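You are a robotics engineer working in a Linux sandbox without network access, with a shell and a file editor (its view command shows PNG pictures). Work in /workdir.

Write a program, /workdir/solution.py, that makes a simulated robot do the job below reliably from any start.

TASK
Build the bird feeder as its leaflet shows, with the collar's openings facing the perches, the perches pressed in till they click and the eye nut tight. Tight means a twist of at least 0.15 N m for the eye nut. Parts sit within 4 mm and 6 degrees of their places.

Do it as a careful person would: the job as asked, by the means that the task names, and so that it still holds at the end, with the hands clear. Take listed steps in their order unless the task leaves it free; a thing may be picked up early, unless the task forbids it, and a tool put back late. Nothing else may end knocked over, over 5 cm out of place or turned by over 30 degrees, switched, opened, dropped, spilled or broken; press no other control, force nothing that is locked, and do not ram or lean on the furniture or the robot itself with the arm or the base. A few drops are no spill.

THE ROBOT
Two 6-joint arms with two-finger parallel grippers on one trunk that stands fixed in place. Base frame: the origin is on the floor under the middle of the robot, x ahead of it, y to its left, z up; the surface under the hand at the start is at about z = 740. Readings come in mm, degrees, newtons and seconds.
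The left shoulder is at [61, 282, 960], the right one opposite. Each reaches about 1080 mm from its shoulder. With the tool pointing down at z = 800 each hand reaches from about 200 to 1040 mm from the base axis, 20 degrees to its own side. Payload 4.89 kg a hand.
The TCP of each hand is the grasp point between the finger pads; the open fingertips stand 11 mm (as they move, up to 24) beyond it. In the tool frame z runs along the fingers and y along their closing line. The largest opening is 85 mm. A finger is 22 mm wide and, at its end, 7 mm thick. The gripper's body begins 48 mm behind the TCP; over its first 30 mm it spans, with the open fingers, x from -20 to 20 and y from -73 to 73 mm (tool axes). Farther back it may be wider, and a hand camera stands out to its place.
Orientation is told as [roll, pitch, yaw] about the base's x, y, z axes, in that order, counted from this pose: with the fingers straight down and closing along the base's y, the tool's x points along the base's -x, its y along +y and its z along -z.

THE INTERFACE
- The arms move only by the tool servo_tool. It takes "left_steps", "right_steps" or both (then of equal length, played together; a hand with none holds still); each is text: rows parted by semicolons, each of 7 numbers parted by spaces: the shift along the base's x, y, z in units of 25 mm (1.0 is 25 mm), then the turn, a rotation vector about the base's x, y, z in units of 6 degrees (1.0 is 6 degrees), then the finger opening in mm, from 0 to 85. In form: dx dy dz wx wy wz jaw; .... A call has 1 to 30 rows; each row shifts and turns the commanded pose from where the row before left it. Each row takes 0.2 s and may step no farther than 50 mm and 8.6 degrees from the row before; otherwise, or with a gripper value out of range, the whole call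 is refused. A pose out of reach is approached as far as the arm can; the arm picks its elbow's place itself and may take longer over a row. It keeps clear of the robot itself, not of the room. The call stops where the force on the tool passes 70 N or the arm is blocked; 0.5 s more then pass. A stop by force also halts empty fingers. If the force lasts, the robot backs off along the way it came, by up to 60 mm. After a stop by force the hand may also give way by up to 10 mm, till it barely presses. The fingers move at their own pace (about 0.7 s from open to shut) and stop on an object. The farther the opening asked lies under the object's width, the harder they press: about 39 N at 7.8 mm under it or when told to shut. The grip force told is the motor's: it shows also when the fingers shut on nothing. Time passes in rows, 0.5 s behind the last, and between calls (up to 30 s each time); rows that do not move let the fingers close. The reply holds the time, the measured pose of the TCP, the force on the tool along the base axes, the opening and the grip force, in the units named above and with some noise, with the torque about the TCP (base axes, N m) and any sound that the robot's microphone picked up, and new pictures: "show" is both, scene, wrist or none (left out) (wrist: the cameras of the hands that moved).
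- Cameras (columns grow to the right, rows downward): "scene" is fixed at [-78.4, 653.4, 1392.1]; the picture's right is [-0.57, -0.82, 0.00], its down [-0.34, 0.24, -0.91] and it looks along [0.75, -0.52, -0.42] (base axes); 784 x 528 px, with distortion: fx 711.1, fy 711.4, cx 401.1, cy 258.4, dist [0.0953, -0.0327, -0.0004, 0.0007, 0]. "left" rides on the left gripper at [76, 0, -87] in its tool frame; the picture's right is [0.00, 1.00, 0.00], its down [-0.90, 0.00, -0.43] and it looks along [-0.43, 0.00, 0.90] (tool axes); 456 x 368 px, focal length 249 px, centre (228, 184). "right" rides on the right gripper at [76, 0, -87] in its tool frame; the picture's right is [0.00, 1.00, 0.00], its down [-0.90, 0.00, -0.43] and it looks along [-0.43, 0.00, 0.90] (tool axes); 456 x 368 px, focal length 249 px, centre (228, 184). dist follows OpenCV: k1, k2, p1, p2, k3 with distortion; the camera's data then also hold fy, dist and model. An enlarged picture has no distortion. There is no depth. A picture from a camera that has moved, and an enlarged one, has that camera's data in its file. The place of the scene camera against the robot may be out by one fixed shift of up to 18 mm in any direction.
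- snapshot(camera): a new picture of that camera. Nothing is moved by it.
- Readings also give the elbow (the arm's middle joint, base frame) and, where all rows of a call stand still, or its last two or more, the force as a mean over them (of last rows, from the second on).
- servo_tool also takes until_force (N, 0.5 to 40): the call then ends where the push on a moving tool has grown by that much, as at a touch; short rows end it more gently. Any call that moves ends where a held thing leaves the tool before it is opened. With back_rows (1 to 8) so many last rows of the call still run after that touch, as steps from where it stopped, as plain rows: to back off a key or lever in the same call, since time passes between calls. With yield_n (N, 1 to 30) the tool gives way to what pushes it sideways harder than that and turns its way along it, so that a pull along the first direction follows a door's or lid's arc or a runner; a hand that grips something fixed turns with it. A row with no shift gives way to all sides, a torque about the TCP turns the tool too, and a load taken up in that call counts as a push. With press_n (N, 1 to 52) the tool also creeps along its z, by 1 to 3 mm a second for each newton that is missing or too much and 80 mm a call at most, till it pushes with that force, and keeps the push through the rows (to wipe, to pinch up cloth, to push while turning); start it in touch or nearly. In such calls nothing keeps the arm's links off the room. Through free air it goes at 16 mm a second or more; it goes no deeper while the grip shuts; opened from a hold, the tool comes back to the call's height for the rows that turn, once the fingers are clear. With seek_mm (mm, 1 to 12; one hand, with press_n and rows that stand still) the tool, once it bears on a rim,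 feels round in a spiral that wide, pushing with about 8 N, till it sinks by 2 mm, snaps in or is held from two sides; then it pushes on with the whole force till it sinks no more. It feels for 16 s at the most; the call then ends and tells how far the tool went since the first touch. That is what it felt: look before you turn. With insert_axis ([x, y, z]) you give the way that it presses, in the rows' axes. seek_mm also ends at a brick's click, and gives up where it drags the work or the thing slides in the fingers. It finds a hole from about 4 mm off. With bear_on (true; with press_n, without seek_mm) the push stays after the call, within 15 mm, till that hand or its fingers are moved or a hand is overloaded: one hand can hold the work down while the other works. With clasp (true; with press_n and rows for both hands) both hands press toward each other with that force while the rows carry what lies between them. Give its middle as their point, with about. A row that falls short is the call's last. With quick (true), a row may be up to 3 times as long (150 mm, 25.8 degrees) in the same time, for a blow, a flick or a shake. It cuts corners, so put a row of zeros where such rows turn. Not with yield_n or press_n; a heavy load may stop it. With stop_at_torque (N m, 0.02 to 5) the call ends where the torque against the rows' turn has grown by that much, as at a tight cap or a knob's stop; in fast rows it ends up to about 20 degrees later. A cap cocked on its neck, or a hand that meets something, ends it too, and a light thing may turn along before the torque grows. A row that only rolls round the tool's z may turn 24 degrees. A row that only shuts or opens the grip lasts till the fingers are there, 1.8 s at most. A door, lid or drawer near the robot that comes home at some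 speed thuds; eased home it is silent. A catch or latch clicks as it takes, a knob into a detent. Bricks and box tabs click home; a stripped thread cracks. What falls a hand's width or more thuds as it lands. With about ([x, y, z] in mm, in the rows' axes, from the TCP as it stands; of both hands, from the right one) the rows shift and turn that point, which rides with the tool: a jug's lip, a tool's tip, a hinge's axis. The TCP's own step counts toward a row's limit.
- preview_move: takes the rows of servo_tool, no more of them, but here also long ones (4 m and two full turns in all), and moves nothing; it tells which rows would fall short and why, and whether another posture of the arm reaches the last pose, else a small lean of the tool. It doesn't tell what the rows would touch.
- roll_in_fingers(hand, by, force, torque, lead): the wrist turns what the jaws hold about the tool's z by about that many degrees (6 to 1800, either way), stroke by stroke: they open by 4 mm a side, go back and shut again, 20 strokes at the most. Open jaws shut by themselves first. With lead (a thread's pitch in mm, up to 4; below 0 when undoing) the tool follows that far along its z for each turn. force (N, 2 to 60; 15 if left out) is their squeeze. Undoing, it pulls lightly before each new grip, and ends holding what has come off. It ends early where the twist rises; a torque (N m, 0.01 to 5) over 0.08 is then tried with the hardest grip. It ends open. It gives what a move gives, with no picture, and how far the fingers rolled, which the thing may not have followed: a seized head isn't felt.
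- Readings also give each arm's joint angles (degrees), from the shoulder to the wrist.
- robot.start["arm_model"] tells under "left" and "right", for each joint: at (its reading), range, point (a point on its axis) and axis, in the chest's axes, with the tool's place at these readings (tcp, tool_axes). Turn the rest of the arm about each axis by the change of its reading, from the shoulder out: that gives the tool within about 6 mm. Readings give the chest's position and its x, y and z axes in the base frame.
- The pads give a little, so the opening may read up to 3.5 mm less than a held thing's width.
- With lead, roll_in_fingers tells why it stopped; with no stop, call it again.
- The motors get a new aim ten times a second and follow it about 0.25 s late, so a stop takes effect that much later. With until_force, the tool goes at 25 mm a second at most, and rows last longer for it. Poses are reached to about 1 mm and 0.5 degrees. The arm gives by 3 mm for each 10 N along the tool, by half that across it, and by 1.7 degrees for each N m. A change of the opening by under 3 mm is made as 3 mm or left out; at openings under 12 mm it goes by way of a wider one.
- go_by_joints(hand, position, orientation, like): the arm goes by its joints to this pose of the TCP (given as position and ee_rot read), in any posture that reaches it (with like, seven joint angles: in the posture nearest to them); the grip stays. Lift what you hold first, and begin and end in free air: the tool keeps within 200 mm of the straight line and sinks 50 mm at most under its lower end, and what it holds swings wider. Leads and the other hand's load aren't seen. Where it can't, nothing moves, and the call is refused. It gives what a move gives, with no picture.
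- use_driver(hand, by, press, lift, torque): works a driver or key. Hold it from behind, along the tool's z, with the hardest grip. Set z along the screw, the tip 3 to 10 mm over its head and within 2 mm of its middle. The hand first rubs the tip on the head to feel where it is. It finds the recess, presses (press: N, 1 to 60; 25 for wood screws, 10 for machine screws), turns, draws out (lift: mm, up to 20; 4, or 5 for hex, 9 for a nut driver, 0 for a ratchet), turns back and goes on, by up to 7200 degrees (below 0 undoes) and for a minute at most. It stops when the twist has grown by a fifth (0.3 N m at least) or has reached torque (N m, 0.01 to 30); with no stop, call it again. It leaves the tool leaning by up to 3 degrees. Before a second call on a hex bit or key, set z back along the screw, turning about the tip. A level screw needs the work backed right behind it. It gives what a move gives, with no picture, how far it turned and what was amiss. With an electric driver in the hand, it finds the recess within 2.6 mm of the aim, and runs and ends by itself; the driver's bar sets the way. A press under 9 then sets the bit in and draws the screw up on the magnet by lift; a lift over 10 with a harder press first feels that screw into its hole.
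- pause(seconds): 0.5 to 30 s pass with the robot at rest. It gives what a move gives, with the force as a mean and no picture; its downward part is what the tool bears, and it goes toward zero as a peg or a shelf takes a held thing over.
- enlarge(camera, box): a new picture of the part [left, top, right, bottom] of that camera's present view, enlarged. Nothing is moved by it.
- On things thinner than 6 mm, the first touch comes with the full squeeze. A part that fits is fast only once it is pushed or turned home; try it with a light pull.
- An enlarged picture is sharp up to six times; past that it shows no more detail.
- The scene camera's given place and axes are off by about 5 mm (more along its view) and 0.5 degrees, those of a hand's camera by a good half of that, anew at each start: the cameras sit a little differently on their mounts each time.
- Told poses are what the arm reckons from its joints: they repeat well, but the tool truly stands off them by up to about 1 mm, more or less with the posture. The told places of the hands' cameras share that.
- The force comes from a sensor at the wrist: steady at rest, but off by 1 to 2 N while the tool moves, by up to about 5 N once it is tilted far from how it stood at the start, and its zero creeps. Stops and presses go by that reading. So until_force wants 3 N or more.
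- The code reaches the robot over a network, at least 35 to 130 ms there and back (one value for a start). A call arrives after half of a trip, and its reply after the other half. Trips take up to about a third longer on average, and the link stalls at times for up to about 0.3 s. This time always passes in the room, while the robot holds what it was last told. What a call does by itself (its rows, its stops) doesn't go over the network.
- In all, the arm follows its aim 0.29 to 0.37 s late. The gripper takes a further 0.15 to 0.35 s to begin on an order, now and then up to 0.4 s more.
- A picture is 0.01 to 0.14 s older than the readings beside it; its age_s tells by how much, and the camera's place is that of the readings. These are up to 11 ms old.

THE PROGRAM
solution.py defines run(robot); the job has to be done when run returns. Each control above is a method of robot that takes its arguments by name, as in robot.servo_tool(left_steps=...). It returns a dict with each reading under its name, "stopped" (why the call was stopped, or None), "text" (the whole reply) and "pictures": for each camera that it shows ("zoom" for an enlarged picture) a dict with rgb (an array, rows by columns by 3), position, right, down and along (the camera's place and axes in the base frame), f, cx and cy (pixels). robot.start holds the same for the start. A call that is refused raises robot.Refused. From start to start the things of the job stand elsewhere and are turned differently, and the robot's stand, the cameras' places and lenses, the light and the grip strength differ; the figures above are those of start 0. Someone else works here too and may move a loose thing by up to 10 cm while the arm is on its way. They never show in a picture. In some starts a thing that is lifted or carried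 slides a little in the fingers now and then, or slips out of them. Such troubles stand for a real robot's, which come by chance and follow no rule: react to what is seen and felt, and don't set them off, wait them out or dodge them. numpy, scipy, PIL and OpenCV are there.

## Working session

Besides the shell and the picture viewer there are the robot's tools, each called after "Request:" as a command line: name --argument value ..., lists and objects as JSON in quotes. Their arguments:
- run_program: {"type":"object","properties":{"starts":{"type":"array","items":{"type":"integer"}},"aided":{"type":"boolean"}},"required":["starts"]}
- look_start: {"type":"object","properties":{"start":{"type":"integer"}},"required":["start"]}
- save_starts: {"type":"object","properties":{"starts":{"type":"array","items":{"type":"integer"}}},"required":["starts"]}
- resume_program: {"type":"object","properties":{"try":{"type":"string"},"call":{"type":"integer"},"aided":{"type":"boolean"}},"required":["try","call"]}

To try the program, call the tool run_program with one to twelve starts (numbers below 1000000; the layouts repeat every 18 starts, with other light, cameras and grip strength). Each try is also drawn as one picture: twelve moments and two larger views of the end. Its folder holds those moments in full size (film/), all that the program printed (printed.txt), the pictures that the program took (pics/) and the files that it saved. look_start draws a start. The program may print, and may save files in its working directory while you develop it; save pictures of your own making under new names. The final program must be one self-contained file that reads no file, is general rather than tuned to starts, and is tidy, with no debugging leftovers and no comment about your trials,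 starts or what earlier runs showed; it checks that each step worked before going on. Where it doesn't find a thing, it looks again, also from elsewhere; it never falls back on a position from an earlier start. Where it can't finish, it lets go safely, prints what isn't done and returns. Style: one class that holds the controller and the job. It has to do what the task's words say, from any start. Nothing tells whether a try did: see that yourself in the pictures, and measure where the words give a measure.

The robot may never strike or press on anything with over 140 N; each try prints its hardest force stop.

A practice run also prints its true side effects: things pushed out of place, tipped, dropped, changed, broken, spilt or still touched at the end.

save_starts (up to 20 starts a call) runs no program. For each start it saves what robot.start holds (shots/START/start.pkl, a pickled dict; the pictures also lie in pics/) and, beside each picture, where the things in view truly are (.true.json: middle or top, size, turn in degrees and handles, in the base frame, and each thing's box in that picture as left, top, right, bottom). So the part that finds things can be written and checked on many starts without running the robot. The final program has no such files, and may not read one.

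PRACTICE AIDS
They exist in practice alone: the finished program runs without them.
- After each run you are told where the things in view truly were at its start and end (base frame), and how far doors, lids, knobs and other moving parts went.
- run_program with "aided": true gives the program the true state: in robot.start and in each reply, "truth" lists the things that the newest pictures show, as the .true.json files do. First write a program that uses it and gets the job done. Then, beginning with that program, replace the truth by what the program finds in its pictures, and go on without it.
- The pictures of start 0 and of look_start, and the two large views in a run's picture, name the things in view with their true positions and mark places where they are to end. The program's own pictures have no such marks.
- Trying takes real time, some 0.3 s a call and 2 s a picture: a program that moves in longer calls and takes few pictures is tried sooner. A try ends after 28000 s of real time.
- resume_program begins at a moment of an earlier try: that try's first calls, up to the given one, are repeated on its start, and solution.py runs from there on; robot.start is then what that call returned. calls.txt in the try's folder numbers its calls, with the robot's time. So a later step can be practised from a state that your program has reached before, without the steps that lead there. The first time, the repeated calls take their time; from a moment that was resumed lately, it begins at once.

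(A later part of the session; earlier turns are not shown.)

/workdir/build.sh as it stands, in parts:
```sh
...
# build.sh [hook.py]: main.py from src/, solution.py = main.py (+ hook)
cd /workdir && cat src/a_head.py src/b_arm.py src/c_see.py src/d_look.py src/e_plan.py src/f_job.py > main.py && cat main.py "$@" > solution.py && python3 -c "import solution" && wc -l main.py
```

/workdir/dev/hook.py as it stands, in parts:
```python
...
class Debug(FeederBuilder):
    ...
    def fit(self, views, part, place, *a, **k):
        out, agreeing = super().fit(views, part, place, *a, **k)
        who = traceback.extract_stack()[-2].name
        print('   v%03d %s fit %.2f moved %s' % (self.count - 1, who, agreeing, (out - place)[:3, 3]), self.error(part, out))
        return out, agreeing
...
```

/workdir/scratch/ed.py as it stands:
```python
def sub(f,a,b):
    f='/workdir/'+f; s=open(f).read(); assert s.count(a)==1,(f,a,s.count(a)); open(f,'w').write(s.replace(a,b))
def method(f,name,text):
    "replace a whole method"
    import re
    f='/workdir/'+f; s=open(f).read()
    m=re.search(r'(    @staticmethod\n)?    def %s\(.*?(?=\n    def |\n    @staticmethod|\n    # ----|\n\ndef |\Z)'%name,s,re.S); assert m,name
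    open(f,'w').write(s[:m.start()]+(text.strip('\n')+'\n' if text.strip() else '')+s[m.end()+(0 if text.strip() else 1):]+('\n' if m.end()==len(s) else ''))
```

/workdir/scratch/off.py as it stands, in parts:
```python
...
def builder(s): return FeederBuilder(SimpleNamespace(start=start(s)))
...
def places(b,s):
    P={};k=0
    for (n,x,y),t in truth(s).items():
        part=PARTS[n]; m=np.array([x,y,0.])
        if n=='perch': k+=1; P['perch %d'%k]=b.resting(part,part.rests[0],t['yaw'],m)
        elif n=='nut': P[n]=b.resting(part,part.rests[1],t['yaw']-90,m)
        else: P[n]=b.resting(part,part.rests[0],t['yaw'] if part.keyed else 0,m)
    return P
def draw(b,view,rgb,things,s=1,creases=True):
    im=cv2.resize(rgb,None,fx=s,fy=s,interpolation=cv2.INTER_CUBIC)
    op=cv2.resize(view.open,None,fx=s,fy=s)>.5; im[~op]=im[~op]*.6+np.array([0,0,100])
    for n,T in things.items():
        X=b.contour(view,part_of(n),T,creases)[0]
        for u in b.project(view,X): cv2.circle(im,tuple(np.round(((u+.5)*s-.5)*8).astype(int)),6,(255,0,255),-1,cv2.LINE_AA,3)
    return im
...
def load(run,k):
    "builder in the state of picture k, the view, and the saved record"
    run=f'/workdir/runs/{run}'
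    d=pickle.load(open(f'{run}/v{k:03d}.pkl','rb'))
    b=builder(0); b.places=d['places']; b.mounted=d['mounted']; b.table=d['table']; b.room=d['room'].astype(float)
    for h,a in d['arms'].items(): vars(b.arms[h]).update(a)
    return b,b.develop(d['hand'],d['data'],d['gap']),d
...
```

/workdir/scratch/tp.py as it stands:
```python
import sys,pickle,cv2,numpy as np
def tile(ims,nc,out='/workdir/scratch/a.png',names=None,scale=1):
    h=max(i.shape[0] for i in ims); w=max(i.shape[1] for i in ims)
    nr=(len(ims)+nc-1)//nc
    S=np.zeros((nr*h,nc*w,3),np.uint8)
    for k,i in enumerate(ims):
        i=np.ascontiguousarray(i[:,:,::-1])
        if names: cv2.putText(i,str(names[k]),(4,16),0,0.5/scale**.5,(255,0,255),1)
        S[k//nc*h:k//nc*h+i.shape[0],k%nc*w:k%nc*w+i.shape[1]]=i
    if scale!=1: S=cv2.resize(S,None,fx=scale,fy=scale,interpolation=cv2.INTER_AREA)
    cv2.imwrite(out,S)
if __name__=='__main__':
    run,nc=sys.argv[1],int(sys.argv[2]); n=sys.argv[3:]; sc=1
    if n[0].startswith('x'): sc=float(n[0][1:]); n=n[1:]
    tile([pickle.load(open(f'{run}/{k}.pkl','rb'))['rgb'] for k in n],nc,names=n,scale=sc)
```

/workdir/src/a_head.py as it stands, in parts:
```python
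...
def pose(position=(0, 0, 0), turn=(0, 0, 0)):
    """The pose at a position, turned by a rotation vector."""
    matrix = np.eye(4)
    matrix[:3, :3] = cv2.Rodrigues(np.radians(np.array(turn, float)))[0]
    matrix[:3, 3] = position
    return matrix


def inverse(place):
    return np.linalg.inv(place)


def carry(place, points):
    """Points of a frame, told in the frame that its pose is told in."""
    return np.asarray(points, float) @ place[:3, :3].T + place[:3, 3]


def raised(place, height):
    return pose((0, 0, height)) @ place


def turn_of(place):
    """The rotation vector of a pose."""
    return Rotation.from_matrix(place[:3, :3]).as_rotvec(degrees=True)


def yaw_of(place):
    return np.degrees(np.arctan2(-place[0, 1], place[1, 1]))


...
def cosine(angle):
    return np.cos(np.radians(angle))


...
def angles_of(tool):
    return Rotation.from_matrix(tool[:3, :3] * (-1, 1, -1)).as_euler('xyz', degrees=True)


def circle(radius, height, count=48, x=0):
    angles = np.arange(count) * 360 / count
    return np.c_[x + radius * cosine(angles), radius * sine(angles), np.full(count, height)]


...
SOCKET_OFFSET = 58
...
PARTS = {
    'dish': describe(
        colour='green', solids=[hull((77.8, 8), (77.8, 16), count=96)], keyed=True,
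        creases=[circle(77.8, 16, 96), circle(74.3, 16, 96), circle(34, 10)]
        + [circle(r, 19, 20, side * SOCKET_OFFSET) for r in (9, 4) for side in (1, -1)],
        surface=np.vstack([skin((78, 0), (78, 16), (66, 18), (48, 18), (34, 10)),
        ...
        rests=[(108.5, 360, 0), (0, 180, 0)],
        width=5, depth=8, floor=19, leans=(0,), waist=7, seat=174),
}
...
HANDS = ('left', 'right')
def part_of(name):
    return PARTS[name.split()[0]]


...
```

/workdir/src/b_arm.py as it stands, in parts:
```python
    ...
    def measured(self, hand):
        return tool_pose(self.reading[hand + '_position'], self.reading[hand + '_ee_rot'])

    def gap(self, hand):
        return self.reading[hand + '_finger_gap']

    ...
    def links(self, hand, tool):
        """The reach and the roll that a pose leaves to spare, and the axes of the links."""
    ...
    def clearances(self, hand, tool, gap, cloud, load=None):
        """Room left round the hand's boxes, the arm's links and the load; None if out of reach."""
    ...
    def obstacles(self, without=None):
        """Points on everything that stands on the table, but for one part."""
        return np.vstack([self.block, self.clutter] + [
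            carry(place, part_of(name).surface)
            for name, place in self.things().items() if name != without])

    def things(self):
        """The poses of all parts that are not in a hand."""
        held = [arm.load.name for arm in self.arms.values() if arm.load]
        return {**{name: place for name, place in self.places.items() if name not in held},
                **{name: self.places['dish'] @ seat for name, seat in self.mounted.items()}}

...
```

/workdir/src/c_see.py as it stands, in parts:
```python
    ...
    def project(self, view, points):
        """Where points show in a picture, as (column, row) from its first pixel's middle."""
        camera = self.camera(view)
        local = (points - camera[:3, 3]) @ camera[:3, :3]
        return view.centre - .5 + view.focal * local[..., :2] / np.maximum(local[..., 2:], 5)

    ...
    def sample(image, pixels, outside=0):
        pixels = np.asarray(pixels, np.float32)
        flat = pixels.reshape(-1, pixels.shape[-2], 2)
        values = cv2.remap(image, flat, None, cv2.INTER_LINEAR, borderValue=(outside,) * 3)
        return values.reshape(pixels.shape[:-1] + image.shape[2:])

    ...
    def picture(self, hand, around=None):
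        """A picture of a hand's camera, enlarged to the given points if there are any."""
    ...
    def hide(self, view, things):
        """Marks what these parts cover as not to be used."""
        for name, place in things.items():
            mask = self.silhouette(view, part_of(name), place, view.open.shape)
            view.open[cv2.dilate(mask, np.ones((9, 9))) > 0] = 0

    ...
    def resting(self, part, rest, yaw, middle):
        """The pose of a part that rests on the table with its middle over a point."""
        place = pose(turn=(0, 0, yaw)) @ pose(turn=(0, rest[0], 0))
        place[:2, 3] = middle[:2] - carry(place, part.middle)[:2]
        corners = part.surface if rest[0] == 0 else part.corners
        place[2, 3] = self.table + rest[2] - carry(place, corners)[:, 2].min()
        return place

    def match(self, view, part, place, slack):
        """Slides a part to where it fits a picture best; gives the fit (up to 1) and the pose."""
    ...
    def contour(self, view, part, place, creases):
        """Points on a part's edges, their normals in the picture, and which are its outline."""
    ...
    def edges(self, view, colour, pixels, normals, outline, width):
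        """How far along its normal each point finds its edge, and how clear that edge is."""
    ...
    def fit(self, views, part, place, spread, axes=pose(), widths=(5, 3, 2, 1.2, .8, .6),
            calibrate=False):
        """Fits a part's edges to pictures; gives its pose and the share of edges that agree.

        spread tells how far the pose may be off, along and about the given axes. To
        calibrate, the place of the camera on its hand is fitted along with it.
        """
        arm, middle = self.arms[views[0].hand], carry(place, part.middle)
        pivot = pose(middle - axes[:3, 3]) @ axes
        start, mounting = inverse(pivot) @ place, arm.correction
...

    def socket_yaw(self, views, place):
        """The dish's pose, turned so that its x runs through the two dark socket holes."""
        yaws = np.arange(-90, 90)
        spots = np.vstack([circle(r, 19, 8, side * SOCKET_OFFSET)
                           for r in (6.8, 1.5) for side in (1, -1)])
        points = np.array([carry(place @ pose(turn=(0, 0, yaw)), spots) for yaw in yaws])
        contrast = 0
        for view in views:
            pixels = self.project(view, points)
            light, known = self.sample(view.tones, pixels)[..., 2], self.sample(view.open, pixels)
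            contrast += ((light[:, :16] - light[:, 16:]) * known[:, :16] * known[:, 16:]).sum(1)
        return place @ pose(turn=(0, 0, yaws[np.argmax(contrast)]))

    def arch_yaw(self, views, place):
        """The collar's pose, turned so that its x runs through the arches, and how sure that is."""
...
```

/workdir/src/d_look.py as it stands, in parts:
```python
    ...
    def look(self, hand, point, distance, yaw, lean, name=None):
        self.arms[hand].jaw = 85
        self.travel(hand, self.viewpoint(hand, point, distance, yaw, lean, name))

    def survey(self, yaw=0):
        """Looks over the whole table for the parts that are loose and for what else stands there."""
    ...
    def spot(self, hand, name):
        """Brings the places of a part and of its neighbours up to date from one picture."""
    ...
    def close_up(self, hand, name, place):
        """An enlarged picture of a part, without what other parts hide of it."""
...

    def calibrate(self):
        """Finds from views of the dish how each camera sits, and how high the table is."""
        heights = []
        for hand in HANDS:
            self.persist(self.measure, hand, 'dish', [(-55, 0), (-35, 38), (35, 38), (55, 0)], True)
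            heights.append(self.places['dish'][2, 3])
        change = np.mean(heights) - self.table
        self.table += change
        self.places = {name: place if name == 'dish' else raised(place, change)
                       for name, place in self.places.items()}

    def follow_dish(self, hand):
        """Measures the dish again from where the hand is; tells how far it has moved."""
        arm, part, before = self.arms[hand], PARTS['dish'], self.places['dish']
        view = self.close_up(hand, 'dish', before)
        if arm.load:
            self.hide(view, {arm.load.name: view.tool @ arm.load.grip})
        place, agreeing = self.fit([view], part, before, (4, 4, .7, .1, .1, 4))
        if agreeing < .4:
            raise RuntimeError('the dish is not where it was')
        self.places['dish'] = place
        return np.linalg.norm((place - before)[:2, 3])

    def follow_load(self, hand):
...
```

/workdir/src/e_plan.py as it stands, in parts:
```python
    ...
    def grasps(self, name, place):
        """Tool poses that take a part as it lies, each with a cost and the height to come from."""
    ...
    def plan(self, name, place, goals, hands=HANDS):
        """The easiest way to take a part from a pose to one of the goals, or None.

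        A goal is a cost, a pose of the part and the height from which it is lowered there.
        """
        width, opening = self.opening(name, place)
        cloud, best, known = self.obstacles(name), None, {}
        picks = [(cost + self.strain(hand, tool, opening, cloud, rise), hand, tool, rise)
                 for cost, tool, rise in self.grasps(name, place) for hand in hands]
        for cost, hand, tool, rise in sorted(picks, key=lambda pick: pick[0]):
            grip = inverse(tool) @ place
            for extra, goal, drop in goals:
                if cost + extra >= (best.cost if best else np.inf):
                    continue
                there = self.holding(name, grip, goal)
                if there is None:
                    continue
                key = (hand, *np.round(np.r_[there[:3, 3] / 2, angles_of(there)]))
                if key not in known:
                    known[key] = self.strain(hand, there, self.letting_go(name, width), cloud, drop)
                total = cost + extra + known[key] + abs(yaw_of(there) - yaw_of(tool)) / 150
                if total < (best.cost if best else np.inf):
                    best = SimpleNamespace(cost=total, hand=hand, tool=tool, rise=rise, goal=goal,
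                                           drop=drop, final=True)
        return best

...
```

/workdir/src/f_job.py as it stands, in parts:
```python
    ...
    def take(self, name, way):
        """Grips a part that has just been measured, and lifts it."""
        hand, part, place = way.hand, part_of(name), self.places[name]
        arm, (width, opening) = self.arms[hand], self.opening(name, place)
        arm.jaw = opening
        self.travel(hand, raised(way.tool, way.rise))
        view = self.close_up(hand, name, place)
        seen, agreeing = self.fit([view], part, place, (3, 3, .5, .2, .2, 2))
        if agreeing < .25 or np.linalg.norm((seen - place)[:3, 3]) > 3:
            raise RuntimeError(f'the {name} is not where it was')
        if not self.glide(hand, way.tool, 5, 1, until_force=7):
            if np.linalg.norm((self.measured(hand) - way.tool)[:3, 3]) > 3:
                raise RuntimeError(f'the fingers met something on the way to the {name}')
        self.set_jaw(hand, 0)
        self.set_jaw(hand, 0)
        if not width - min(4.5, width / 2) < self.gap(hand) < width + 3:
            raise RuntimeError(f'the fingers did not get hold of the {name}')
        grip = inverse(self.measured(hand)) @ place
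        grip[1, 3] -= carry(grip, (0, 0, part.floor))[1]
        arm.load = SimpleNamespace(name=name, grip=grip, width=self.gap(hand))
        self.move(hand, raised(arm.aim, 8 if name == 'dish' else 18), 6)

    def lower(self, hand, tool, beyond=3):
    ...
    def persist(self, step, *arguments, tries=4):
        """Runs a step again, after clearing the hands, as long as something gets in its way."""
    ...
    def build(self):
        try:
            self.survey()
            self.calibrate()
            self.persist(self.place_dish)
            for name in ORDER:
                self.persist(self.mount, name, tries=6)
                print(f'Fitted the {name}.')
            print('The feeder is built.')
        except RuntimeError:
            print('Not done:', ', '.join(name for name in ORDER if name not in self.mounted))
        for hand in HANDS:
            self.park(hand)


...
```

Request:
run_program --starts '[10]' --aided true

```text
start 10: the program ran to its end; ended at 427 s after 235 calls; force stops 0; side effects: none; picture: runs/015_start10/film.png
truly, at the start (base frame, mm): feeder dish middle [825.0, -85.0, 829.0], turned 2.0 degrees; seed cone middle [818.0, 37.0, 754.0], turned 92.0 degrees; port collar middle [730.0, -223.0, 760.0], turned -97.0 degrees; seed tube middle [968.0, -251.0, 790.0], turned -159.0 degrees; tube top middle [942.0, 56.0, 747.0], turned -176.0 degrees; rain roof middle [780.0, -372.0, 758.0], turned 90.0 degrees; perch middle [745.0, 172.0, 764.0], turned 15.0 degrees; perch middle [813.0, 190.0, 764.0], turned 15.0 degrees; eye nut middle [659.0, 0.0, 749.0], turned -36.0 degrees; perch block middle [779.0, 181.0, 748.0], turned -75.0 degrees; fountain top middle [775.0, -635.0, 750.0],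 turned 0.0 degrees
truly, at the end (base frame, mm): feeder dish middle [824.0, -86.0, 829.0], turned 2.0 degrees; seed cone middle [823.0, -87.0, 760.0], turned 92.0 degrees; port collar middle [823.0, -86.0, 766.0], turned -179.0 degrees; seed tube middle [968.0, -251.0, 790.0], turned -159.0 degrees; tube top middle [942.0, 56.0, 747.0], turned -176.0 degrees; rain roof middle [780.0, -372.0, 758.0], turned 90.0 degrees; perch middle [745.0, 172.0, 764.0], turned 15.0 degrees; perch middle [813.0, 190.0, 764.0], turned 15.0 degrees; eye nut middle [659.0, 0.0, 749.0], turned -36.0 degrees
.1 -1.3] dyaw 0.4 truetilt 0
TAKE perch 1 left cost 3.3 [ -0.  -30.  -74.6] goal [766.3 -88.8 752. ] call 186 t 348.4
   v061 take fit 0.92 moved [-0.1  4.1  0.9] perch at [744.8 176.2 763.7] yaw 15.1 tilt 0.5 ERR [-0.2  4.2 -0.3] dyaw 0.1 truetilt 0
Trouble: the perch 1 is not where it was.
   v063 measure fit 0.91 moved [ 0.1 -0.3  0.9] perch at [744.5 172.7 763.6] yaw 15.4 tilt 0.4 ERR [-0.5  0.7 -0.4] dyaw 0.4 truetilt 0
   v064 measure fit 0.90 moved [ 0.5 -0.7 -0.9] perch at [744.9 172.  762.7] yaw 15.3 tilt 0.5 ERR [-0.1 -0.  -1.3] dyaw 0.3 truetilt 0
TAKE perch 1 left cost 3.3 [  0.  -30.  -74.7] goal [766.3 -88.8 752. ] call 197 t 365.1
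   v065 take fit 0.92 moved [-0.1  3.8  0.9] perch at [744.8 175.9 763.6] yaw 15.1 tilt 0.7 ERR [-0.2  3.9 -0.4] dyaw 0.1 truetilt 0
Trouble: the perch 1 is not where it was.
   v067 measure fit 0.94 moved [-0.6 -0.4  0.8] perch at [744.6 172.5 763.5] yaw 15.5 tilt 0.6 ERR [-0.4  0.5 -0.5] dyaw 0.5 truetilt 0
   v068 measure fit 0.92 moved [ 0.4 -0.6 -0.6] perch at [744.9 171.8 763. ] yaw 15.3 tilt 0.7 ERR [-0.1 -0.2 -1. ] dyaw 0.3 truetilt 0
TAKE perch 1 left cost 3.3 [  0.  -30.  -74.7] goal [766.3 -88.8 752. ] call 208 t 381.9
   v069 take fit 0.92 moved [-0.1  4.   0.6] perch at [744.8 176.  763.6] yaw 15.1 tilt 0.8 ERR [-0.2  4.  -0.4] dyaw 0.1 truetilt 0
Trouble: the perch 1 is not where it was.
   v071 measure fit 0.96 moved [-0.4 -0.2  0.7] perch at [744.8 172.5 763.7] yaw 15.5 tilt 0.7 ERR [-0.2  0.5 -0.3] dyaw 0.5 truetilt 0
   v072 measure fit 0.91 moved [ 0.4 -0.3 -1.2] perch at [745.2 172.2 762.4] yaw 15.3 tilt 0.8 ERR [ 0.2  0.2 -1.6] dyaw 0.3 truetilt 0
TAKE perch 1 left cost 3.3 [  0.  -30.  -74.7] goal [766.3 -88.8 752. ] call 218 t 397.5
   v073 take fit 0.91 moved [-0.1  3.6  1. ] perch at [745.1 175.9 763.5] yaw 15.1 tilt 0.9 ERR [ 0.1  3.9 -0.5] dyaw 0.1 truetilt 0
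Trouble: the perch 1 is not where it was.
   v075 measure fit 0.94 moved [-0.4  0.2  1.1] perch at [744.7 172.4 763.6] yaw 15.5 tilt 0.8 ERR [-0.3  0.4 -0.4] dyaw 0.5 truetilt 0
   v076 measure fit 0.93 moved [ 0.3 -0.5 -0.8] perch at [745.1 171.8 762.8] yaw 15.3 tilt 0.8 ERR [ 0.1 -0.2 -1.2] dyaw 0.3 truetilt 0
TAKE perch 1 left cost 3.3 [ -0.  -30.  -74.7] goal [766.3 -88.8 752. ] call 228 t 413.2
   v077 take fit 0.93 moved [-0.2  3.9  0.9] perch at [744.8 175.9 763.7] yaw 15.1 tilt 0.9 ERR [-0.2  3.9 -0.3] dyaw 0.1 truetilt 0
Trouble: the perch 1 is not where it was.
Not done: perch 1, perch 2, tube, top, roof, nut
real time 360
```

```bash
cd /workdir && head -n 75 runs/015_start10/printed.txt | cut -c1-170 && cat > scratch/show.py <<'E'
from off import *
# show.py RUN k:name ...   draws the truth-free state of the program on its pictures
run=sys.argv[1]; ims=[]; N=[]
for a in sys.argv[2:]:
    k,_,n=a.partition(':'); b,v,d=load(run,int(k)); th=b.things(); arm=b.arms[v.hand]
    if arm.load: th[arm.load.name]=v.tool@arm.load.grip
    ims.append(draw(b,v,d['data']['rgb'],{m:T for m,T in th.items() if n and m.startswith(n)},1) if n!='raw' else d['data']['rgb']); N.append(a+' '+d['stack'][-2 if len(d['stack'])>1 else -1])
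tile(ims,min(4,len(ims)),names=N,scale=.9 if len(ims)>3 else 1)
E
cd scratch && python3 show.py 015_start10 59:raw 60:raw 60:perch 61:perch
```

```text
survey {'dish': (826, -89, 'U'), 'cone': (821, 33, 'U'), 'collar': (733, -223, 'U'), 'perch 1': (744, 176, 'U'), 'perch 2': (818, 190, 'U'), 'tube': (972, -253, 'U'), 'to
   v007 measure fit 0.97 moved [-0.8 -0.2  4.4] dish at [826.3 -82.9 833.4] yaw 2.1 tilt 0.3 ERR [1.3 2.1 4.4] dyaw 0.1 truetilt 0
   v007 measure fit 0.92 moved [-0.1  0.5  0.1] dish at [826.2 -82.3 833.5] yaw 2.1 tilt 0.3 ERR [1.2 2.7 4.5] dyaw 0.1 truetilt 0
   v008 measure fit 0.60 moved [-1.1 -3.8  2.9] dish at [825.5 -86.2 836.4] yaw 2.7 tilt 0.5 ERR [ 0.5 -1.2  7.4] dyaw 0.7 truetilt 0
   v009 measure fit 0.58 moved [-0.5  0.5  0.1] dish at [825.3 -85.2 836.4] yaw 2.9 tilt 0.5 ERR [ 0.3 -0.2  7.4] dyaw 0.9 truetilt 0
   v010 measure fit 0.58 moved [ 0.6  0.2 -1.5] dish at [825.9 -84.8 835. ] yaw 3.2 tilt 0.6 ERR [0.9 0.2 6. ] dyaw 1.2 truetilt 0
   v012 measure fit 0.99 moved [ 0.4  1.2 -6. ] dish at [826.2 -86.9 828.9] yaw 4.0 tilt 0.5 ERR [ 1.2 -1.9 -0.1] dyaw 2.0 truetilt 0
   v012 measure fit 0.98 moved [ 0.  -0.1 -0.4] dish at [826.2 -87.  828.6] yaw 1.7 tilt 0.5 ERR [ 1.2 -2.  -0.4] dyaw -0.3 truetilt 0
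   v013 measure fit 0.92 moved [-1.   1.2  1.8] dish at [825.1 -85.8 830.3] yaw 1.9 tilt 0.4 ERR [ 0.1 -0.8  1.3] dyaw -0.1 truetilt 0
   v014 measure fit 0.91 moved [ 0.6  1.1 -0.5] dish at [825.4 -84.7 829.8] yaw 2.2 tilt 0.3 ERR [0.4 0.3 0.8] dyaw 0.2 truetilt 0
   v015 measure fit 0.92 moved [-0.  0. -0.] dish at [825.3 -84.7 829.8] yaw 2.2 tilt 0.2 ERR [0.3 0.3 0.8] dyaw 0.2 truetilt 0
calib left [ 0.2 -7.1 -1.5] [-1.89, -0.42, 0.21] table 743.4
calib right [ 1.5 -1.  -2.4] [0.01, 0.07, -0.35] table 743.4
   v017 measure fit 0.88 moved [ 0.4  0.1 -0.9] cone at [817.1  37.3 756.5] yaw 1.3 tilt 0.7 ERR [-0.9  0.3  2.5] dyaw -0.7 truetilt 0
   v019 measure fit 0.97 moved [ 1.6  0.5 -2.7] cone at [818.1  36.7 753.8] yaw 3.0 tilt 0.6 ERR [ 0.1 -0.3 -0.2] dyaw 1.0 truetilt 0
TAKE cone left cost 3.3 [  0. -43. -30.] goal [825.1 -84.9 746.8] call 50 t 85.7
   v020 take fit 0.96 moved [-4.6  3.8 -0.7] cone at [813.5  40.7 753.1] yaw 4.1 tilt 0.9 ERR [-4.5  3.7 -0.9] dyaw 2.1 truetilt 0
Trouble: the cone is not where it was.
   v022 measure fit 0.89 moved [ 0.1 -0.3 -0.8] cone at [816.8  37.3 756.6] yaw 0.9 tilt 0.7 ERR [-1.2  0.3  2.6] dyaw -1.1 truetilt 0
   v024 measure fit 0.99 moved [ 1.3  0.5 -3. ] cone at [818.3  37.  753.6] yaw 3.3 tilt 0.5 ERR [ 0.3  0.  -0.4] dyaw 1.3 truetilt 0
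TAKE cone left cost 3.4 [  0. -43. -30.] goal [825.1 -84.9 746.8] call 65 t 115.9
   v025 take fit 0.97 moved [-4.8  3.3 -0.4] cone at [813.4  40.4 753.2] yaw 4.5 tilt 0.9 ERR [-4.6  3.4 -0.8] dyaw 2.5 truetilt 0
Trouble: the cone is not where it was.
   v027 measure fit 0.88 moved [ 0.   0.4 -0.8] cone at [816.8  37.6 756.6] yaw 0.9 tilt 0.7 ERR [-1.2  0.6  2.6] dyaw -1.1 truetilt 0
   v029 measure fit 0.98 moved [ 1.4  0.2 -2.8] cone at [818.4  36.9 753.8] yaw 2.1 tilt 0.5 ERR [ 0.4 -0.1 -0.2] dyaw 0.1 truetilt 0
TAKE cone left cost 3.3 [  0. -43. -30.] goal [825.1 -84.9 746.8] call 81 t 147.2
   v030 take fit 0.97 moved [-4.9  3.5 -0.4] cone at [813.4  40.5 753.4] yaw 2.2 tilt 0.9 ERR [-4.6  3.5 -0.6] dyaw 0.2 truetilt 0
Trouble: the cone is not where it was.
   v032 measure fit 0.89 moved [ 0.3  0.3 -0.8] cone at [817.   37.6 756.6] yaw 2.1 tilt 0.7 ERR [-1.   0.6  2.6] dyaw 0.1 truetilt 0
   v034 measure fit 0.99 moved [ 1.3  0.1 -2.9] cone at [818.5  36.9 753.8] yaw 3.5 tilt 0.5 ERR [ 0.5 -0.1 -0.2] dyaw 1.5 truetilt 0
TAKE cone left cost 3.3 [  0. -43. -30.] goal [825.1 -84.9 746.8] call 96 t 177.8
   v035 take fit 0.97 moved [-5.   3.5 -0.4] cone at [813.5  40.4 753.3] yaw 4.6 tilt 0.9 ERR [-4.5  3.4 -0.7] dyaw 2.6 truetilt 0
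Trouble: the cone is not where it was.
   v037 measure fit 0.88 moved [ 0.5 -0.1 -0.9] cone at [816.9  37.4 756.5] yaw 1.8 tilt 0.7 ERR [-1.1  0.4  2.5] dyaw -0.2 truetilt 0
   v039 measure fit 0.96 moved [ 1.3  0.5 -2.7] cone at [818.5  37.  753.8] yaw 2.0 tilt 0.6 ERR [ 0.5 -0.  -0.2] dyaw 0.0 truetilt 0
TAKE cone left cost 3.3 [  0. -43. -30.] goal [825.1 -84.9 746.8] call 112 t 209.5
   v040 take fit 0.97 moved [-5.1  3.6 -0.5] cone at [813.4  40.6 753.3] yaw 1.7 tilt 0.9 ERR [-4.6  3.6 -0.7] dyaw -0.3 truetilt 0
Trouble: the cone is not where it was.
   v042 measure fit 0.89 moved [ 0.4 -0.4 -0.8] cone at [816.8  37.3 756.6] yaw -0.1 tilt 0.7 ERR [-1.2  0.3  2.6] dyaw -2.1 truetilt 0
   v044 measure fit 0.98 moved [ 1.4 -0.3 -2.9] cone at [818.3  37.  753.7] yaw -0.6 tilt 0.5 ERR [ 0.3 -0.  -0.3] dyaw -2.6 truetilt 0
TAKE cone right cost 3.3 [ -0. -43.  30.] goal [825.1 -84.9 746.8] call 127 t 239.4
   v045 take fit 0.96 moved [ 1.   0.4 -0.2] cone at [819.2  37.3 753.5] yaw -0.8 tilt 0.4 ERR [ 1.2  0.3 -0.5] dyaw -2.8 truetilt 0
   gap 17.2
   v046 follow_load fit 0.82 moved [ 1.6  1.2 -1.1] cone at [826.6 -83.9 957. ] yaw -0.1 tilt 2.4 ERR [ 1.6  1.1 -1. ] dyaw -0.1 truetilt 1
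   v047 follow_dish fit 0.94 moved [ 0.5 -0.1 -0. ] dish at [825.8 -84.8 829.8] yaw 2.0 tilt 0.2 ERR [0.8 0.2 0.8] dyaw -0.0 truetilt 0
   cone: offset [0 0 0] short -1.3 [1.9 3.2 1.8]
Fitted the cone.
   v049 measure fit 0.93 moved [ 2.2 -0.4 -4.1] collar at [ 730.7 -222.7  759.3] yaw -0.8 tilt 0.3 ERR [ 0.7  0.3 -0.7] dyaw 6.2 truetilt 0
   v050 measure fit 0.87 moved [-0.2  0.2  0.4] collar at [ 730.4 -222.5  759.7] yaw -0.3 tilt 0.4 ERR [ 0.4  0.5 -0.3] dyaw 6.7 truetilt 0
   arch 1.39 collar at [ 730.4 -222.5  759.7] yaw 84.2 tilt 0.4 ERR [ 0.4  0.5 -0.3] dyaw 1.2 truetilt 0
TAKE collar right cost 3.0 [  0. -43.  60.] goal [825.5 -85.  746.8] call 151 t 285.0
   v051 take fit 0.88 moved [ 0.6  1.2 -0.3] collar at [ 731.  -221.3  759.5] yaw 84.7 tilt 0.4 ERR [ 1.   1.7 -0.5] dyaw 1.7 truetilt 0
   gap 57.5
   v052 follow_load fit 0.85 moved [ 1.1 -0.4 -0.6] collar at [826.6 -84.9 963.3] yaw 2.0 tilt 0.0 ERR [ 0.6 -0.9  0.3] dyaw 1.0 truetilt 0
   v053 follow_dish fit 0.94 moved [-1.3 -1.7  0.1] dish at [824.4 -86.4 829.9] yaw 2.2 tilt 0.2 ERR [ 0.4 -0.4  0.9] dyaw 0.2 truetilt 0
   collar: offset [0 0 0] short -1.4 [0.3 1.6 4.1]
Fitted the collar.
   v055 measure fit 0.93 moved [ 0.6  1.  -2.2] perch at [744.4 172.1 765.2] yaw 15.4 tilt 0.1 ERR [-0.6  0.1  1.2] dyaw 0.4 truetilt 0
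   v056 measure fit 0.87 moved [ 0.7 -0.1 -2.7] perch at [745.  171.9 762.5] yaw 15.3 tilt 0.3 ERR [ 0.  -0.1 -1.5] dyaw 0.3 truetilt 0
TAKE perch 1 left cost 3.3 [  0.  -30.  -74.7] goal [766.3 -88.8 752. ] call 176 t 332.7
   v057 take fit 0.89 moved [-0.2  3.5  1.1] perch at [744.8 175.6 763.6] yaw 15.1 tilt 0.4 ERR [-0.2  3.6 -0.4] dyaw 0.1 truetilt 0
Trouble: the perch 1 is not where it was.
   v059 measure fit 0.92 moved [-0.3  0.3  1. ] perch at [744.8 172.2 763.5] yaw 15.4 tilt 0.3 ERR [-0.2  0.2 -0.5] dyaw 0.4 truetilt 0
   v060 measure fit 0.92 moved [ 0.3 -0.3 -0.8] perch at [745.1 171.9 762.7] yaw 15.4 tilt 0.4 ERR [ 0.1 -0.1 -1.3] dyaw 0.4 truetilt 0
TAKE perch 1 left cost 3.3 [ -0.  -30.  -74.6] goal [766.3 -88.8 752. ] call 186 t 348.4
   v061 take fit 0.92 moved [-0.1  4.1  0.9] perch at [744.8 176.2 763.7] yaw 15.1 tilt 0.5 ERR [-0.2  4.2 -0.3] dyaw 0.1 truetilt 0
Trouble: the perch 1 is not where it was.
   v063 measure fit 0.91 moved [ 0.1 -0.3  0.9] perch at [744.5 172.7 763.6] yaw 15.4 tilt 0.4 ERR [-0.5  0.7 -0.4] dyaw 0.4 truetilt 0
   v064 measure fit 0.90 moved [ 0.5 -0.7 -0.9] perch at [744.9 172.  762.7] yaw 15.3 tilt 0.5 ERR [-0.1 -0.  -1.3] dyaw 0.3 truetilt 0
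TAKE perch 1 left cost 3.3 [  0.  -30.  -74.7] goal [766.3 -88.8 752. ] call 197 t 365.1
   v065 take fit 0.92 moved [-0.1  3.8  0.9] perch at [744.8 175.9 763.6] yaw 15.1 tilt 0.7 ERR [-0.2  3.9 -0.4] dyaw 0.1 truetilt 0
Trouble: the perch 1 is not where it was.
   v067 measure fit 0.94 moved [-0.6 -0.4  0.8] perch at [744.6 172.5 763.5] yaw 15.5 tilt 0.6 ERR [-0.4  0.5 -0.5] dyaw 0.5 truetilt 0
   v068 measure fit 0.92 moved [ 0.4 -0.6 -0.6] perch at [744.9 171.8 763. ] yaw 15.3 tilt 0.7 ERR [-0.1 -0.2 -1. ] dyaw 0.3 truetilt 0
TAKE perch 1 left cost 3.3 [  0.  -30.  -74.7] goal [766.3 -88.8 752. ] call 208 t 381.9
```

View /workdir/scratch/a.png

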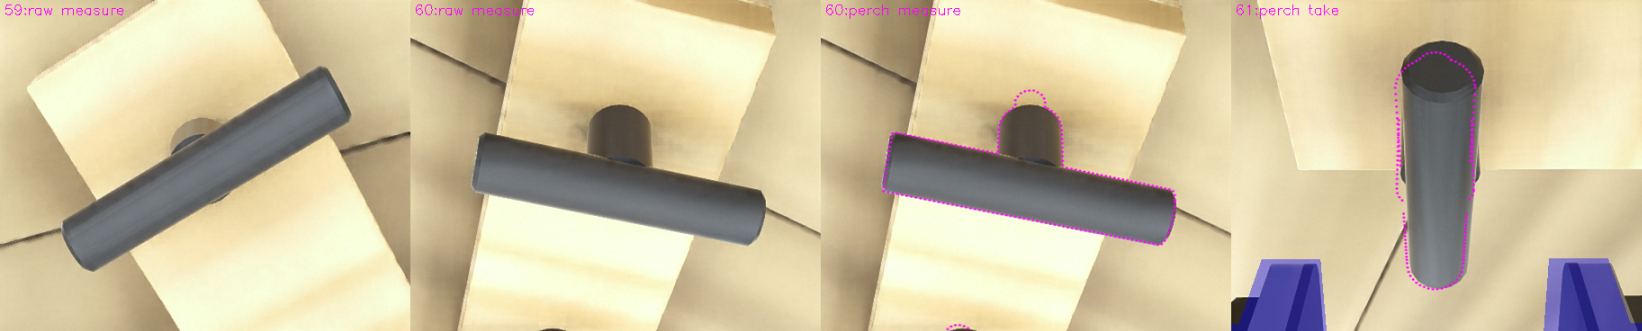

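```bash
cd /workdir/scratch && python3 - <<'E'
from ed import *
method('src/c_see.py','fit','''
    def fit(self, views, part, place, spread, axes=pose(), widths=(6, 4, 3, 2, 1.2, .8, .6),
            singly=None):
        """Fits a part's edges to pictures; gives its pose and the share of edges that agree.

        spread tells how far the pose may be off, along and about the given axes. Where singly
        gives the part's pose before the camera in each picture, the camera's seat on its hand
        is fitted as well.
        """
        arm, middle = self.arms[views[0].hand], carry(place, part.middle)
        pivot = pose(middle - axes[:3, 3]) @ axes
        start = inverse(pivot) @ place
        stiffness = 1 / np.square(np.r_[spread, (3, 3, 3, .5, .5, .5) if singly else [1e-6] * 6])
        change, agreeing = np.zeros(12), 0
        for width in widths:
            if singly:
                arm.correction = pose(change[6:9], change[9:])
            normal, pull, votes = np.diag(stiffness), -stiffness * change, [0]
            for index, view in enumerate(views):
                scale, camera = self.scale(view, middle), self.camera(view)
                guess = camera @ singly[index] if singly else place
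                points, normals, outline = self.contour(view, part, guess, width <= 2)
                if len(points) < 5:
                    continue
                pixels, reach = self.project(view, points), max(width * scale, 1.5)
                misses, clear = self.edges(view, part.colour, pixels, normals, outline, reach)
                weights = clear / (1 + (2.5 * misses / reach) ** 2)
                weights *= min(60 / len(points), 1) / (.25 + (.15 * scale) ** 2)
                points = carry(place @ inverse(guess), points)
                misses += ((pixels - self.project(view, points)) * normals).sum(1)
                local = carry(inverse(camera), points)
                slope = np.c_[normals, -(normals * local[:, :2]).sum(1) / local[:, 2]]
                slope *= view.focal / local[:, 2:]
                turned = slope @ camera[:3, :3].T @ pivot[:3, :3]
                lever = carry(inverse(pivot), points) - change[:3]
                jacobian = np.c_[turned, np.radians(np.cross(lever, turned)),
                                 -slope, -np.radians(np.cross(local, slope))]
                normal += jacobian.T @ (jacobian * weights[:, None])
                pull += jacobian.T @ (misses * weights)
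                votes.extend(clear * (np.abs(misses) < .6 + .35 * scale))
            change += np.linalg.solve(normal, pull)
            place, agreeing = pivot @ pose(change[:3], change[3:6]) @ start, np.mean(votes)
        return place, agreeing
''')
method('src/d_look.py','measure','''
    def find(self, hand, name, yaw=0, lean=0):
        """Brings a hand's camera over a part, looking elsewhere if it is not where it was."""
        part = part_of(name)
        for turn in (0, 45, -45, 0):
            if name not in self.places:
                self.survey(turn)
            if name in self.places:
                self.look(hand, carry(self.places[name], part.middle), 190 + 1.5 * part.radius,
                          yaw + turn, lean, name)
                if self.spot(hand, name):
                    return
                if turn:
                    self.survey(turn)
        raise RuntimeError(f'the {name} is not to be seen')

    def fit_resting(self, views, name, place, slack=1):
        """Fits a part that rests on the table, starting from about where it is."""
        part = part_of(name)
        rest = min(part.rests, key=lambda rest: abs(cosine(rest[0]) - place[2, 2]))
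        heading = np.degrees(np.arctan2(*place[1::-1, 2])) if rest[0] % 180 else yaw_of(place)
        place = self.resting(part, rest, heading, carry(place, part.middle))
        turn = 8 if part.keyed or part.flat or rest[0] % 180 else .1
        spread = ((6, 6, 1.5, 12 * part.flat + .1, 2, turn) if rest[0] % 180
                  else (6, 6, slack, .1 * slack, .1 * slack, turn))
        return self.fit(views, part, place, spread, pose(turn=(0, 0, heading)))

    def fit_dish(self, view, slack=1):
        place = self.match(view, PARTS['dish'], self.places['dish'], 12)[1]
        place = self.socket_yaw(view, self.fit_resting([view], 'dish', place, slack)[0])
        return self.fit_resting([view], 'dish', place, slack)

    def measure(self, hand, name):
        """Finds the exact pose of a part on the table, with the hand that is to use it."""
        part = part_of(name)
        self.find(hand, name, *(-40, 25) * (name == 'collar'))
        views = [self.close_up(hand, name, self.places[name])]
        place, agreeing = (self.fit_dish(views[0]) if name == 'dish'
                           else self.fit_resting(views, name, self.places[name]))
        if name == 'collar' or part.flat or place[2, 2] < .9:
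            self.look(hand, carry(place, part.middle), 190 + 1.5 * part.radius, 40, 25, name)
            views.append(self.close_up(hand, name, place))
            place, agreeing = self.fit_resting(views, name, place)
        if agreeing < .5:
            raise RuntimeError(f'the {name} does not look as expected')
        if name == 'collar' and place[2, 2] > .9:
            place, sureness = self.arch_yaw(views, place)
            if sureness < .1:
                raise RuntimeError('the arches of the collar are not to be seen')
        self.places[name] = place
''')
method('src/d_look.py','calibrate','''
    def calibrate(self, hand):
        """Finds from views of the dish how a camera sits on its hand; gives the table's height."""
        dish, views, singly = PARTS['dish'], [], []
        self.arms[hand].correction = pose()
        self.find(hand, 'dish', -55)
        for yaw, lean in ((-35, 38), (35, 38), (55, 0), (None, None)):
            views.append(self.close_up(hand, 'dish', self.places['dish']))
            place = self.fit_dish(views[-1], 6)[0]
            singly.append(inverse(self.camera(views[-1])) @ place)
            self.places['dish'] = place
            if yaw:
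                self.look(hand, place[:3, 3], 300, yaw, lean, 'dish')
        level = pose(place[:3, 3], (0, 0, yaw_of(place)))
        self.places['dish'], agreeing = self.fit(views, dish, level, (9, 9, 9, .1, .1, 5),
                                                 widths=[.8] * 5, singly=singly)
        if agreeing < .7:
            raise RuntimeError('the views of the dish do not agree')
        return self.places['dish'][2, 3]
''')
method('src/c_see.py','socket_yaw','''
    def socket_yaw(self, view, place):
        """The dish's pose, turned so that its x runs through the two dark socket holes."""
        yaws = np.arange(-90, 90)
        spots = np.vstack([circle(r, 19, 8, side * SOCKET_OFFSET)
                           for r in (6.8, 1.5) for side in (1, -1)])
        pixels = self.project(view, np.array([carry(place @ pose(turn=(0, 0, yaw)), spots)
                                              for yaw in yaws]))
        light, known = self.sample(view.tones, pixels)[..., 2], self.sample(view.open, pixels)
        contrast = ((light[:, :16] - light[:, 16:]) * known[:, :16] * known[:, 16:]).sum(1)
        return place @ pose(turn=(0, 0, yaws[np.argmax(contrast)]))
''')
method('src/d_look.py','follow_dish','''
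    def follow_dish(self, hand):
        """Measures the dish again from where the hand is."""
        load = self.arms[hand].load
        view = self.close_up(hand, 'dish', self.places['dish'])
        if load:
            self.hide(view, {load.name: view.tool @ load.grip})
        place, agreeing = self.fit_resting([view], 'dish', self.places['dish'], .7)
        if agreeing < .5:
            raise RuntimeError('the dish is not where it was')
        self.places['dish'] = place
''')
method('src/d_look.py','follow_load','''
    def see_load(self, hand, grip, freedom):
        """How the held part seems to sit in the fingers, and the share of edges that agree."""
        part = part_of(self.arms[hand].load.name)
        view = self.picture(hand, carry(self.measured(hand) @ grip, part.corners))
        place, agreeing = self.fit([view], part, view.tool @ grip,
                                   (freedom, .3, freedom, .5, 2 * freedom, .5), view.tool)
        return inverse(view.tool) @ place, agreeing

    def follow_load(self, hand):
        """Allows for the held part having slid in the fingers since it was last seen."""
        load = self.arms[hand].load
        seen, agreeing = self.see_load(hand, load.seen, 2)
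        if agreeing > .3 and (np.linalg.norm((seen - load.seen)[:3, 3]) > .8):
            load.grip, load.seen = seen @ inverse(load.seen) @ load.grip, seen
''')
sub('src/f_job.py',"""        arm.load = SimpleNamespace(name=name, grip=grip, width=self.gap(hand))
""","""        arm.load = SimpleNamespace(name=name, grip=grip, width=self.gap(hand))
        arm.load.seen = self.see_load(hand, grip, 2)[0]
""")
sub('src/f_job.py',"""            self.calibrate()
""","""            table = np.mean([self.persist(self.calibrate, hand) for hand in HANDS])
            for name in self.places.keys() - {'dish'}:
                self.places[name] = raised(self.places[name], table - self.table)
            self.table = table
""")
sub('src/a_head.py',"leans=(0,), waist=7","leans=(0, 20, -20, 35, -35), waist=7")
sub('src/e_plan.py',"""                if there is None:
                    continue""","""                if there is None or (name == 'nut' and drop > 25 and there[2, 2] > -.99):
                    continue""")
sub('dev/hook.py','''    def calibrate(self):
        super().calibrate()
        for h, a in self.arms.items(): print('calib', h, a.correction[:3, 3], np.round(turn_of(a.correction), 2).tolist(), 'table %.1f' % self.table)''','''    def calibrate(self, h):
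        z = super().calibrate(h); a = self.arms[h]
        print('calib', h, a.correction[:3, 3], np.round(turn_of(a.correction), 2).tolist(), 'table %.1f' % z)
        return z''')
sub('dev/hook.py',"who = traceback.extract_stack()[-2].name","who = '/'.join(f.name for f in traceback.extract_stack()[-3:-1])")
sub('scratch/off.py',"part.rests[1],t['yaw']-90","part.rests[0],t['yaw']-90")
E
cd .. && ./build.sh dev/hook.py && cd scratch && python3 - <<'E'
from off import *
for ks in((7,8,9,10),(12,13,14,15)):
    L=[load('015_start10',k) for k in ks]; b=L[0][0]; h=L[0][1].hand; b.arms[h].correction=pose(); b.table=740
    views=[];singly=[]
    for _,v,d in L:
        p,a=b.fit_dish(v,6); print(p[:3,3],round(yaw_of(p),1),round(a,2)); views.append(v); singly.append(inverse(b.camera(v))@p); b.places['dish']=p
    p,a=b.fit(views,PARTS['dish'],pose(p[:3,3],(0,0,yaw_of(p))),(9,9,9,.1,.1,5),widths=[.8]*5,singly=singly)
    print('joint',p[:3,3],turn_of(p),a,b.arms[h].correction[:3,3],turn_of(b.arms[h].correction))
    if h=='left': ims=[draw(b,v,d['data']['rgb'],{'dish':p}) for _,v,d in L]
    else: ims+=[draw(b,v,d['data']['rgb'],{'dish':p}) for _,v,d in L]
tile(ims,4,scale=.9)
b=builder(8); b.places=places(b,8); cloud=b.obstacles('nut')
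for c,t,r in b.grasps('nut',b.places['nut']):
    cl=b.clearances('right',t,49,cloud); print(angles_of(t),'%.0f %.0f'%b.links('right',t)[:2],None if cl is None else np.round(cl))
E
```

```text
1370 main.py
[826.04 -82.04 744.28] 2.7 0.9
[823.27 -80.8  742.61] 2.2 0.74
[824.35 -82.7  741.6 ] -3.6 0.57
[821.86 -84.05 744.18] 2.4 0.92
joint [824.95 -84.39 742.4 ] [-0.96  0.19  3.68] 0.6639176514829659 [-5.06 -3.9   1.98] [-0.91  1.05 -1.34]
[825.49 -87.27 739.44] 1.7 0.98
[830.25 -89.46 739.95] 2.9 0.57
[831.12 -80.64 739.6 ] -0.2 0.57
[827.23 -83.84 739.27] 1.9 0.98
joint [825.13 -84.94 744.56] [-0.12  0.24  2.2 ] 0.6673473944770487 [  1.09 -11.49  -7.94] [-2.2   0.12 -0.34]
[   0.   50. -158.] 74 -5 None
[  -0.   44. -158.] 66 -4 None
[   0.   36. -158.] 49 -3 None
[   0.   20. -158.] -1 -3 None
[   0.    0. -158.] -85 -3 None
[   0.  -20. -158.] -181 -4 None
[  -0.  -36. -158.] -258 -6 None
[   0.  -44. -158.] -295 -6 None
[-0. 50. 22.] -321 160 None
[-0. 44. 22.] -295 160 None
[ 0. 36. 22.] -258 160 None
[ 0. 20. 22.] -181 160 None
[ 0.  0. 22.] -85 159 None
[  0. -20.  22.] -1 158 None
[  0. -36.  22.] 49 157 [ 3. 18. 28. 41. 41. 96. 14. 96. 45. 27. 30.]
[  0. -44.  22.] 66 157 [ 3. 16. 24. 32. 34. 93. -3. 51. 47. 31. 24.]
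```

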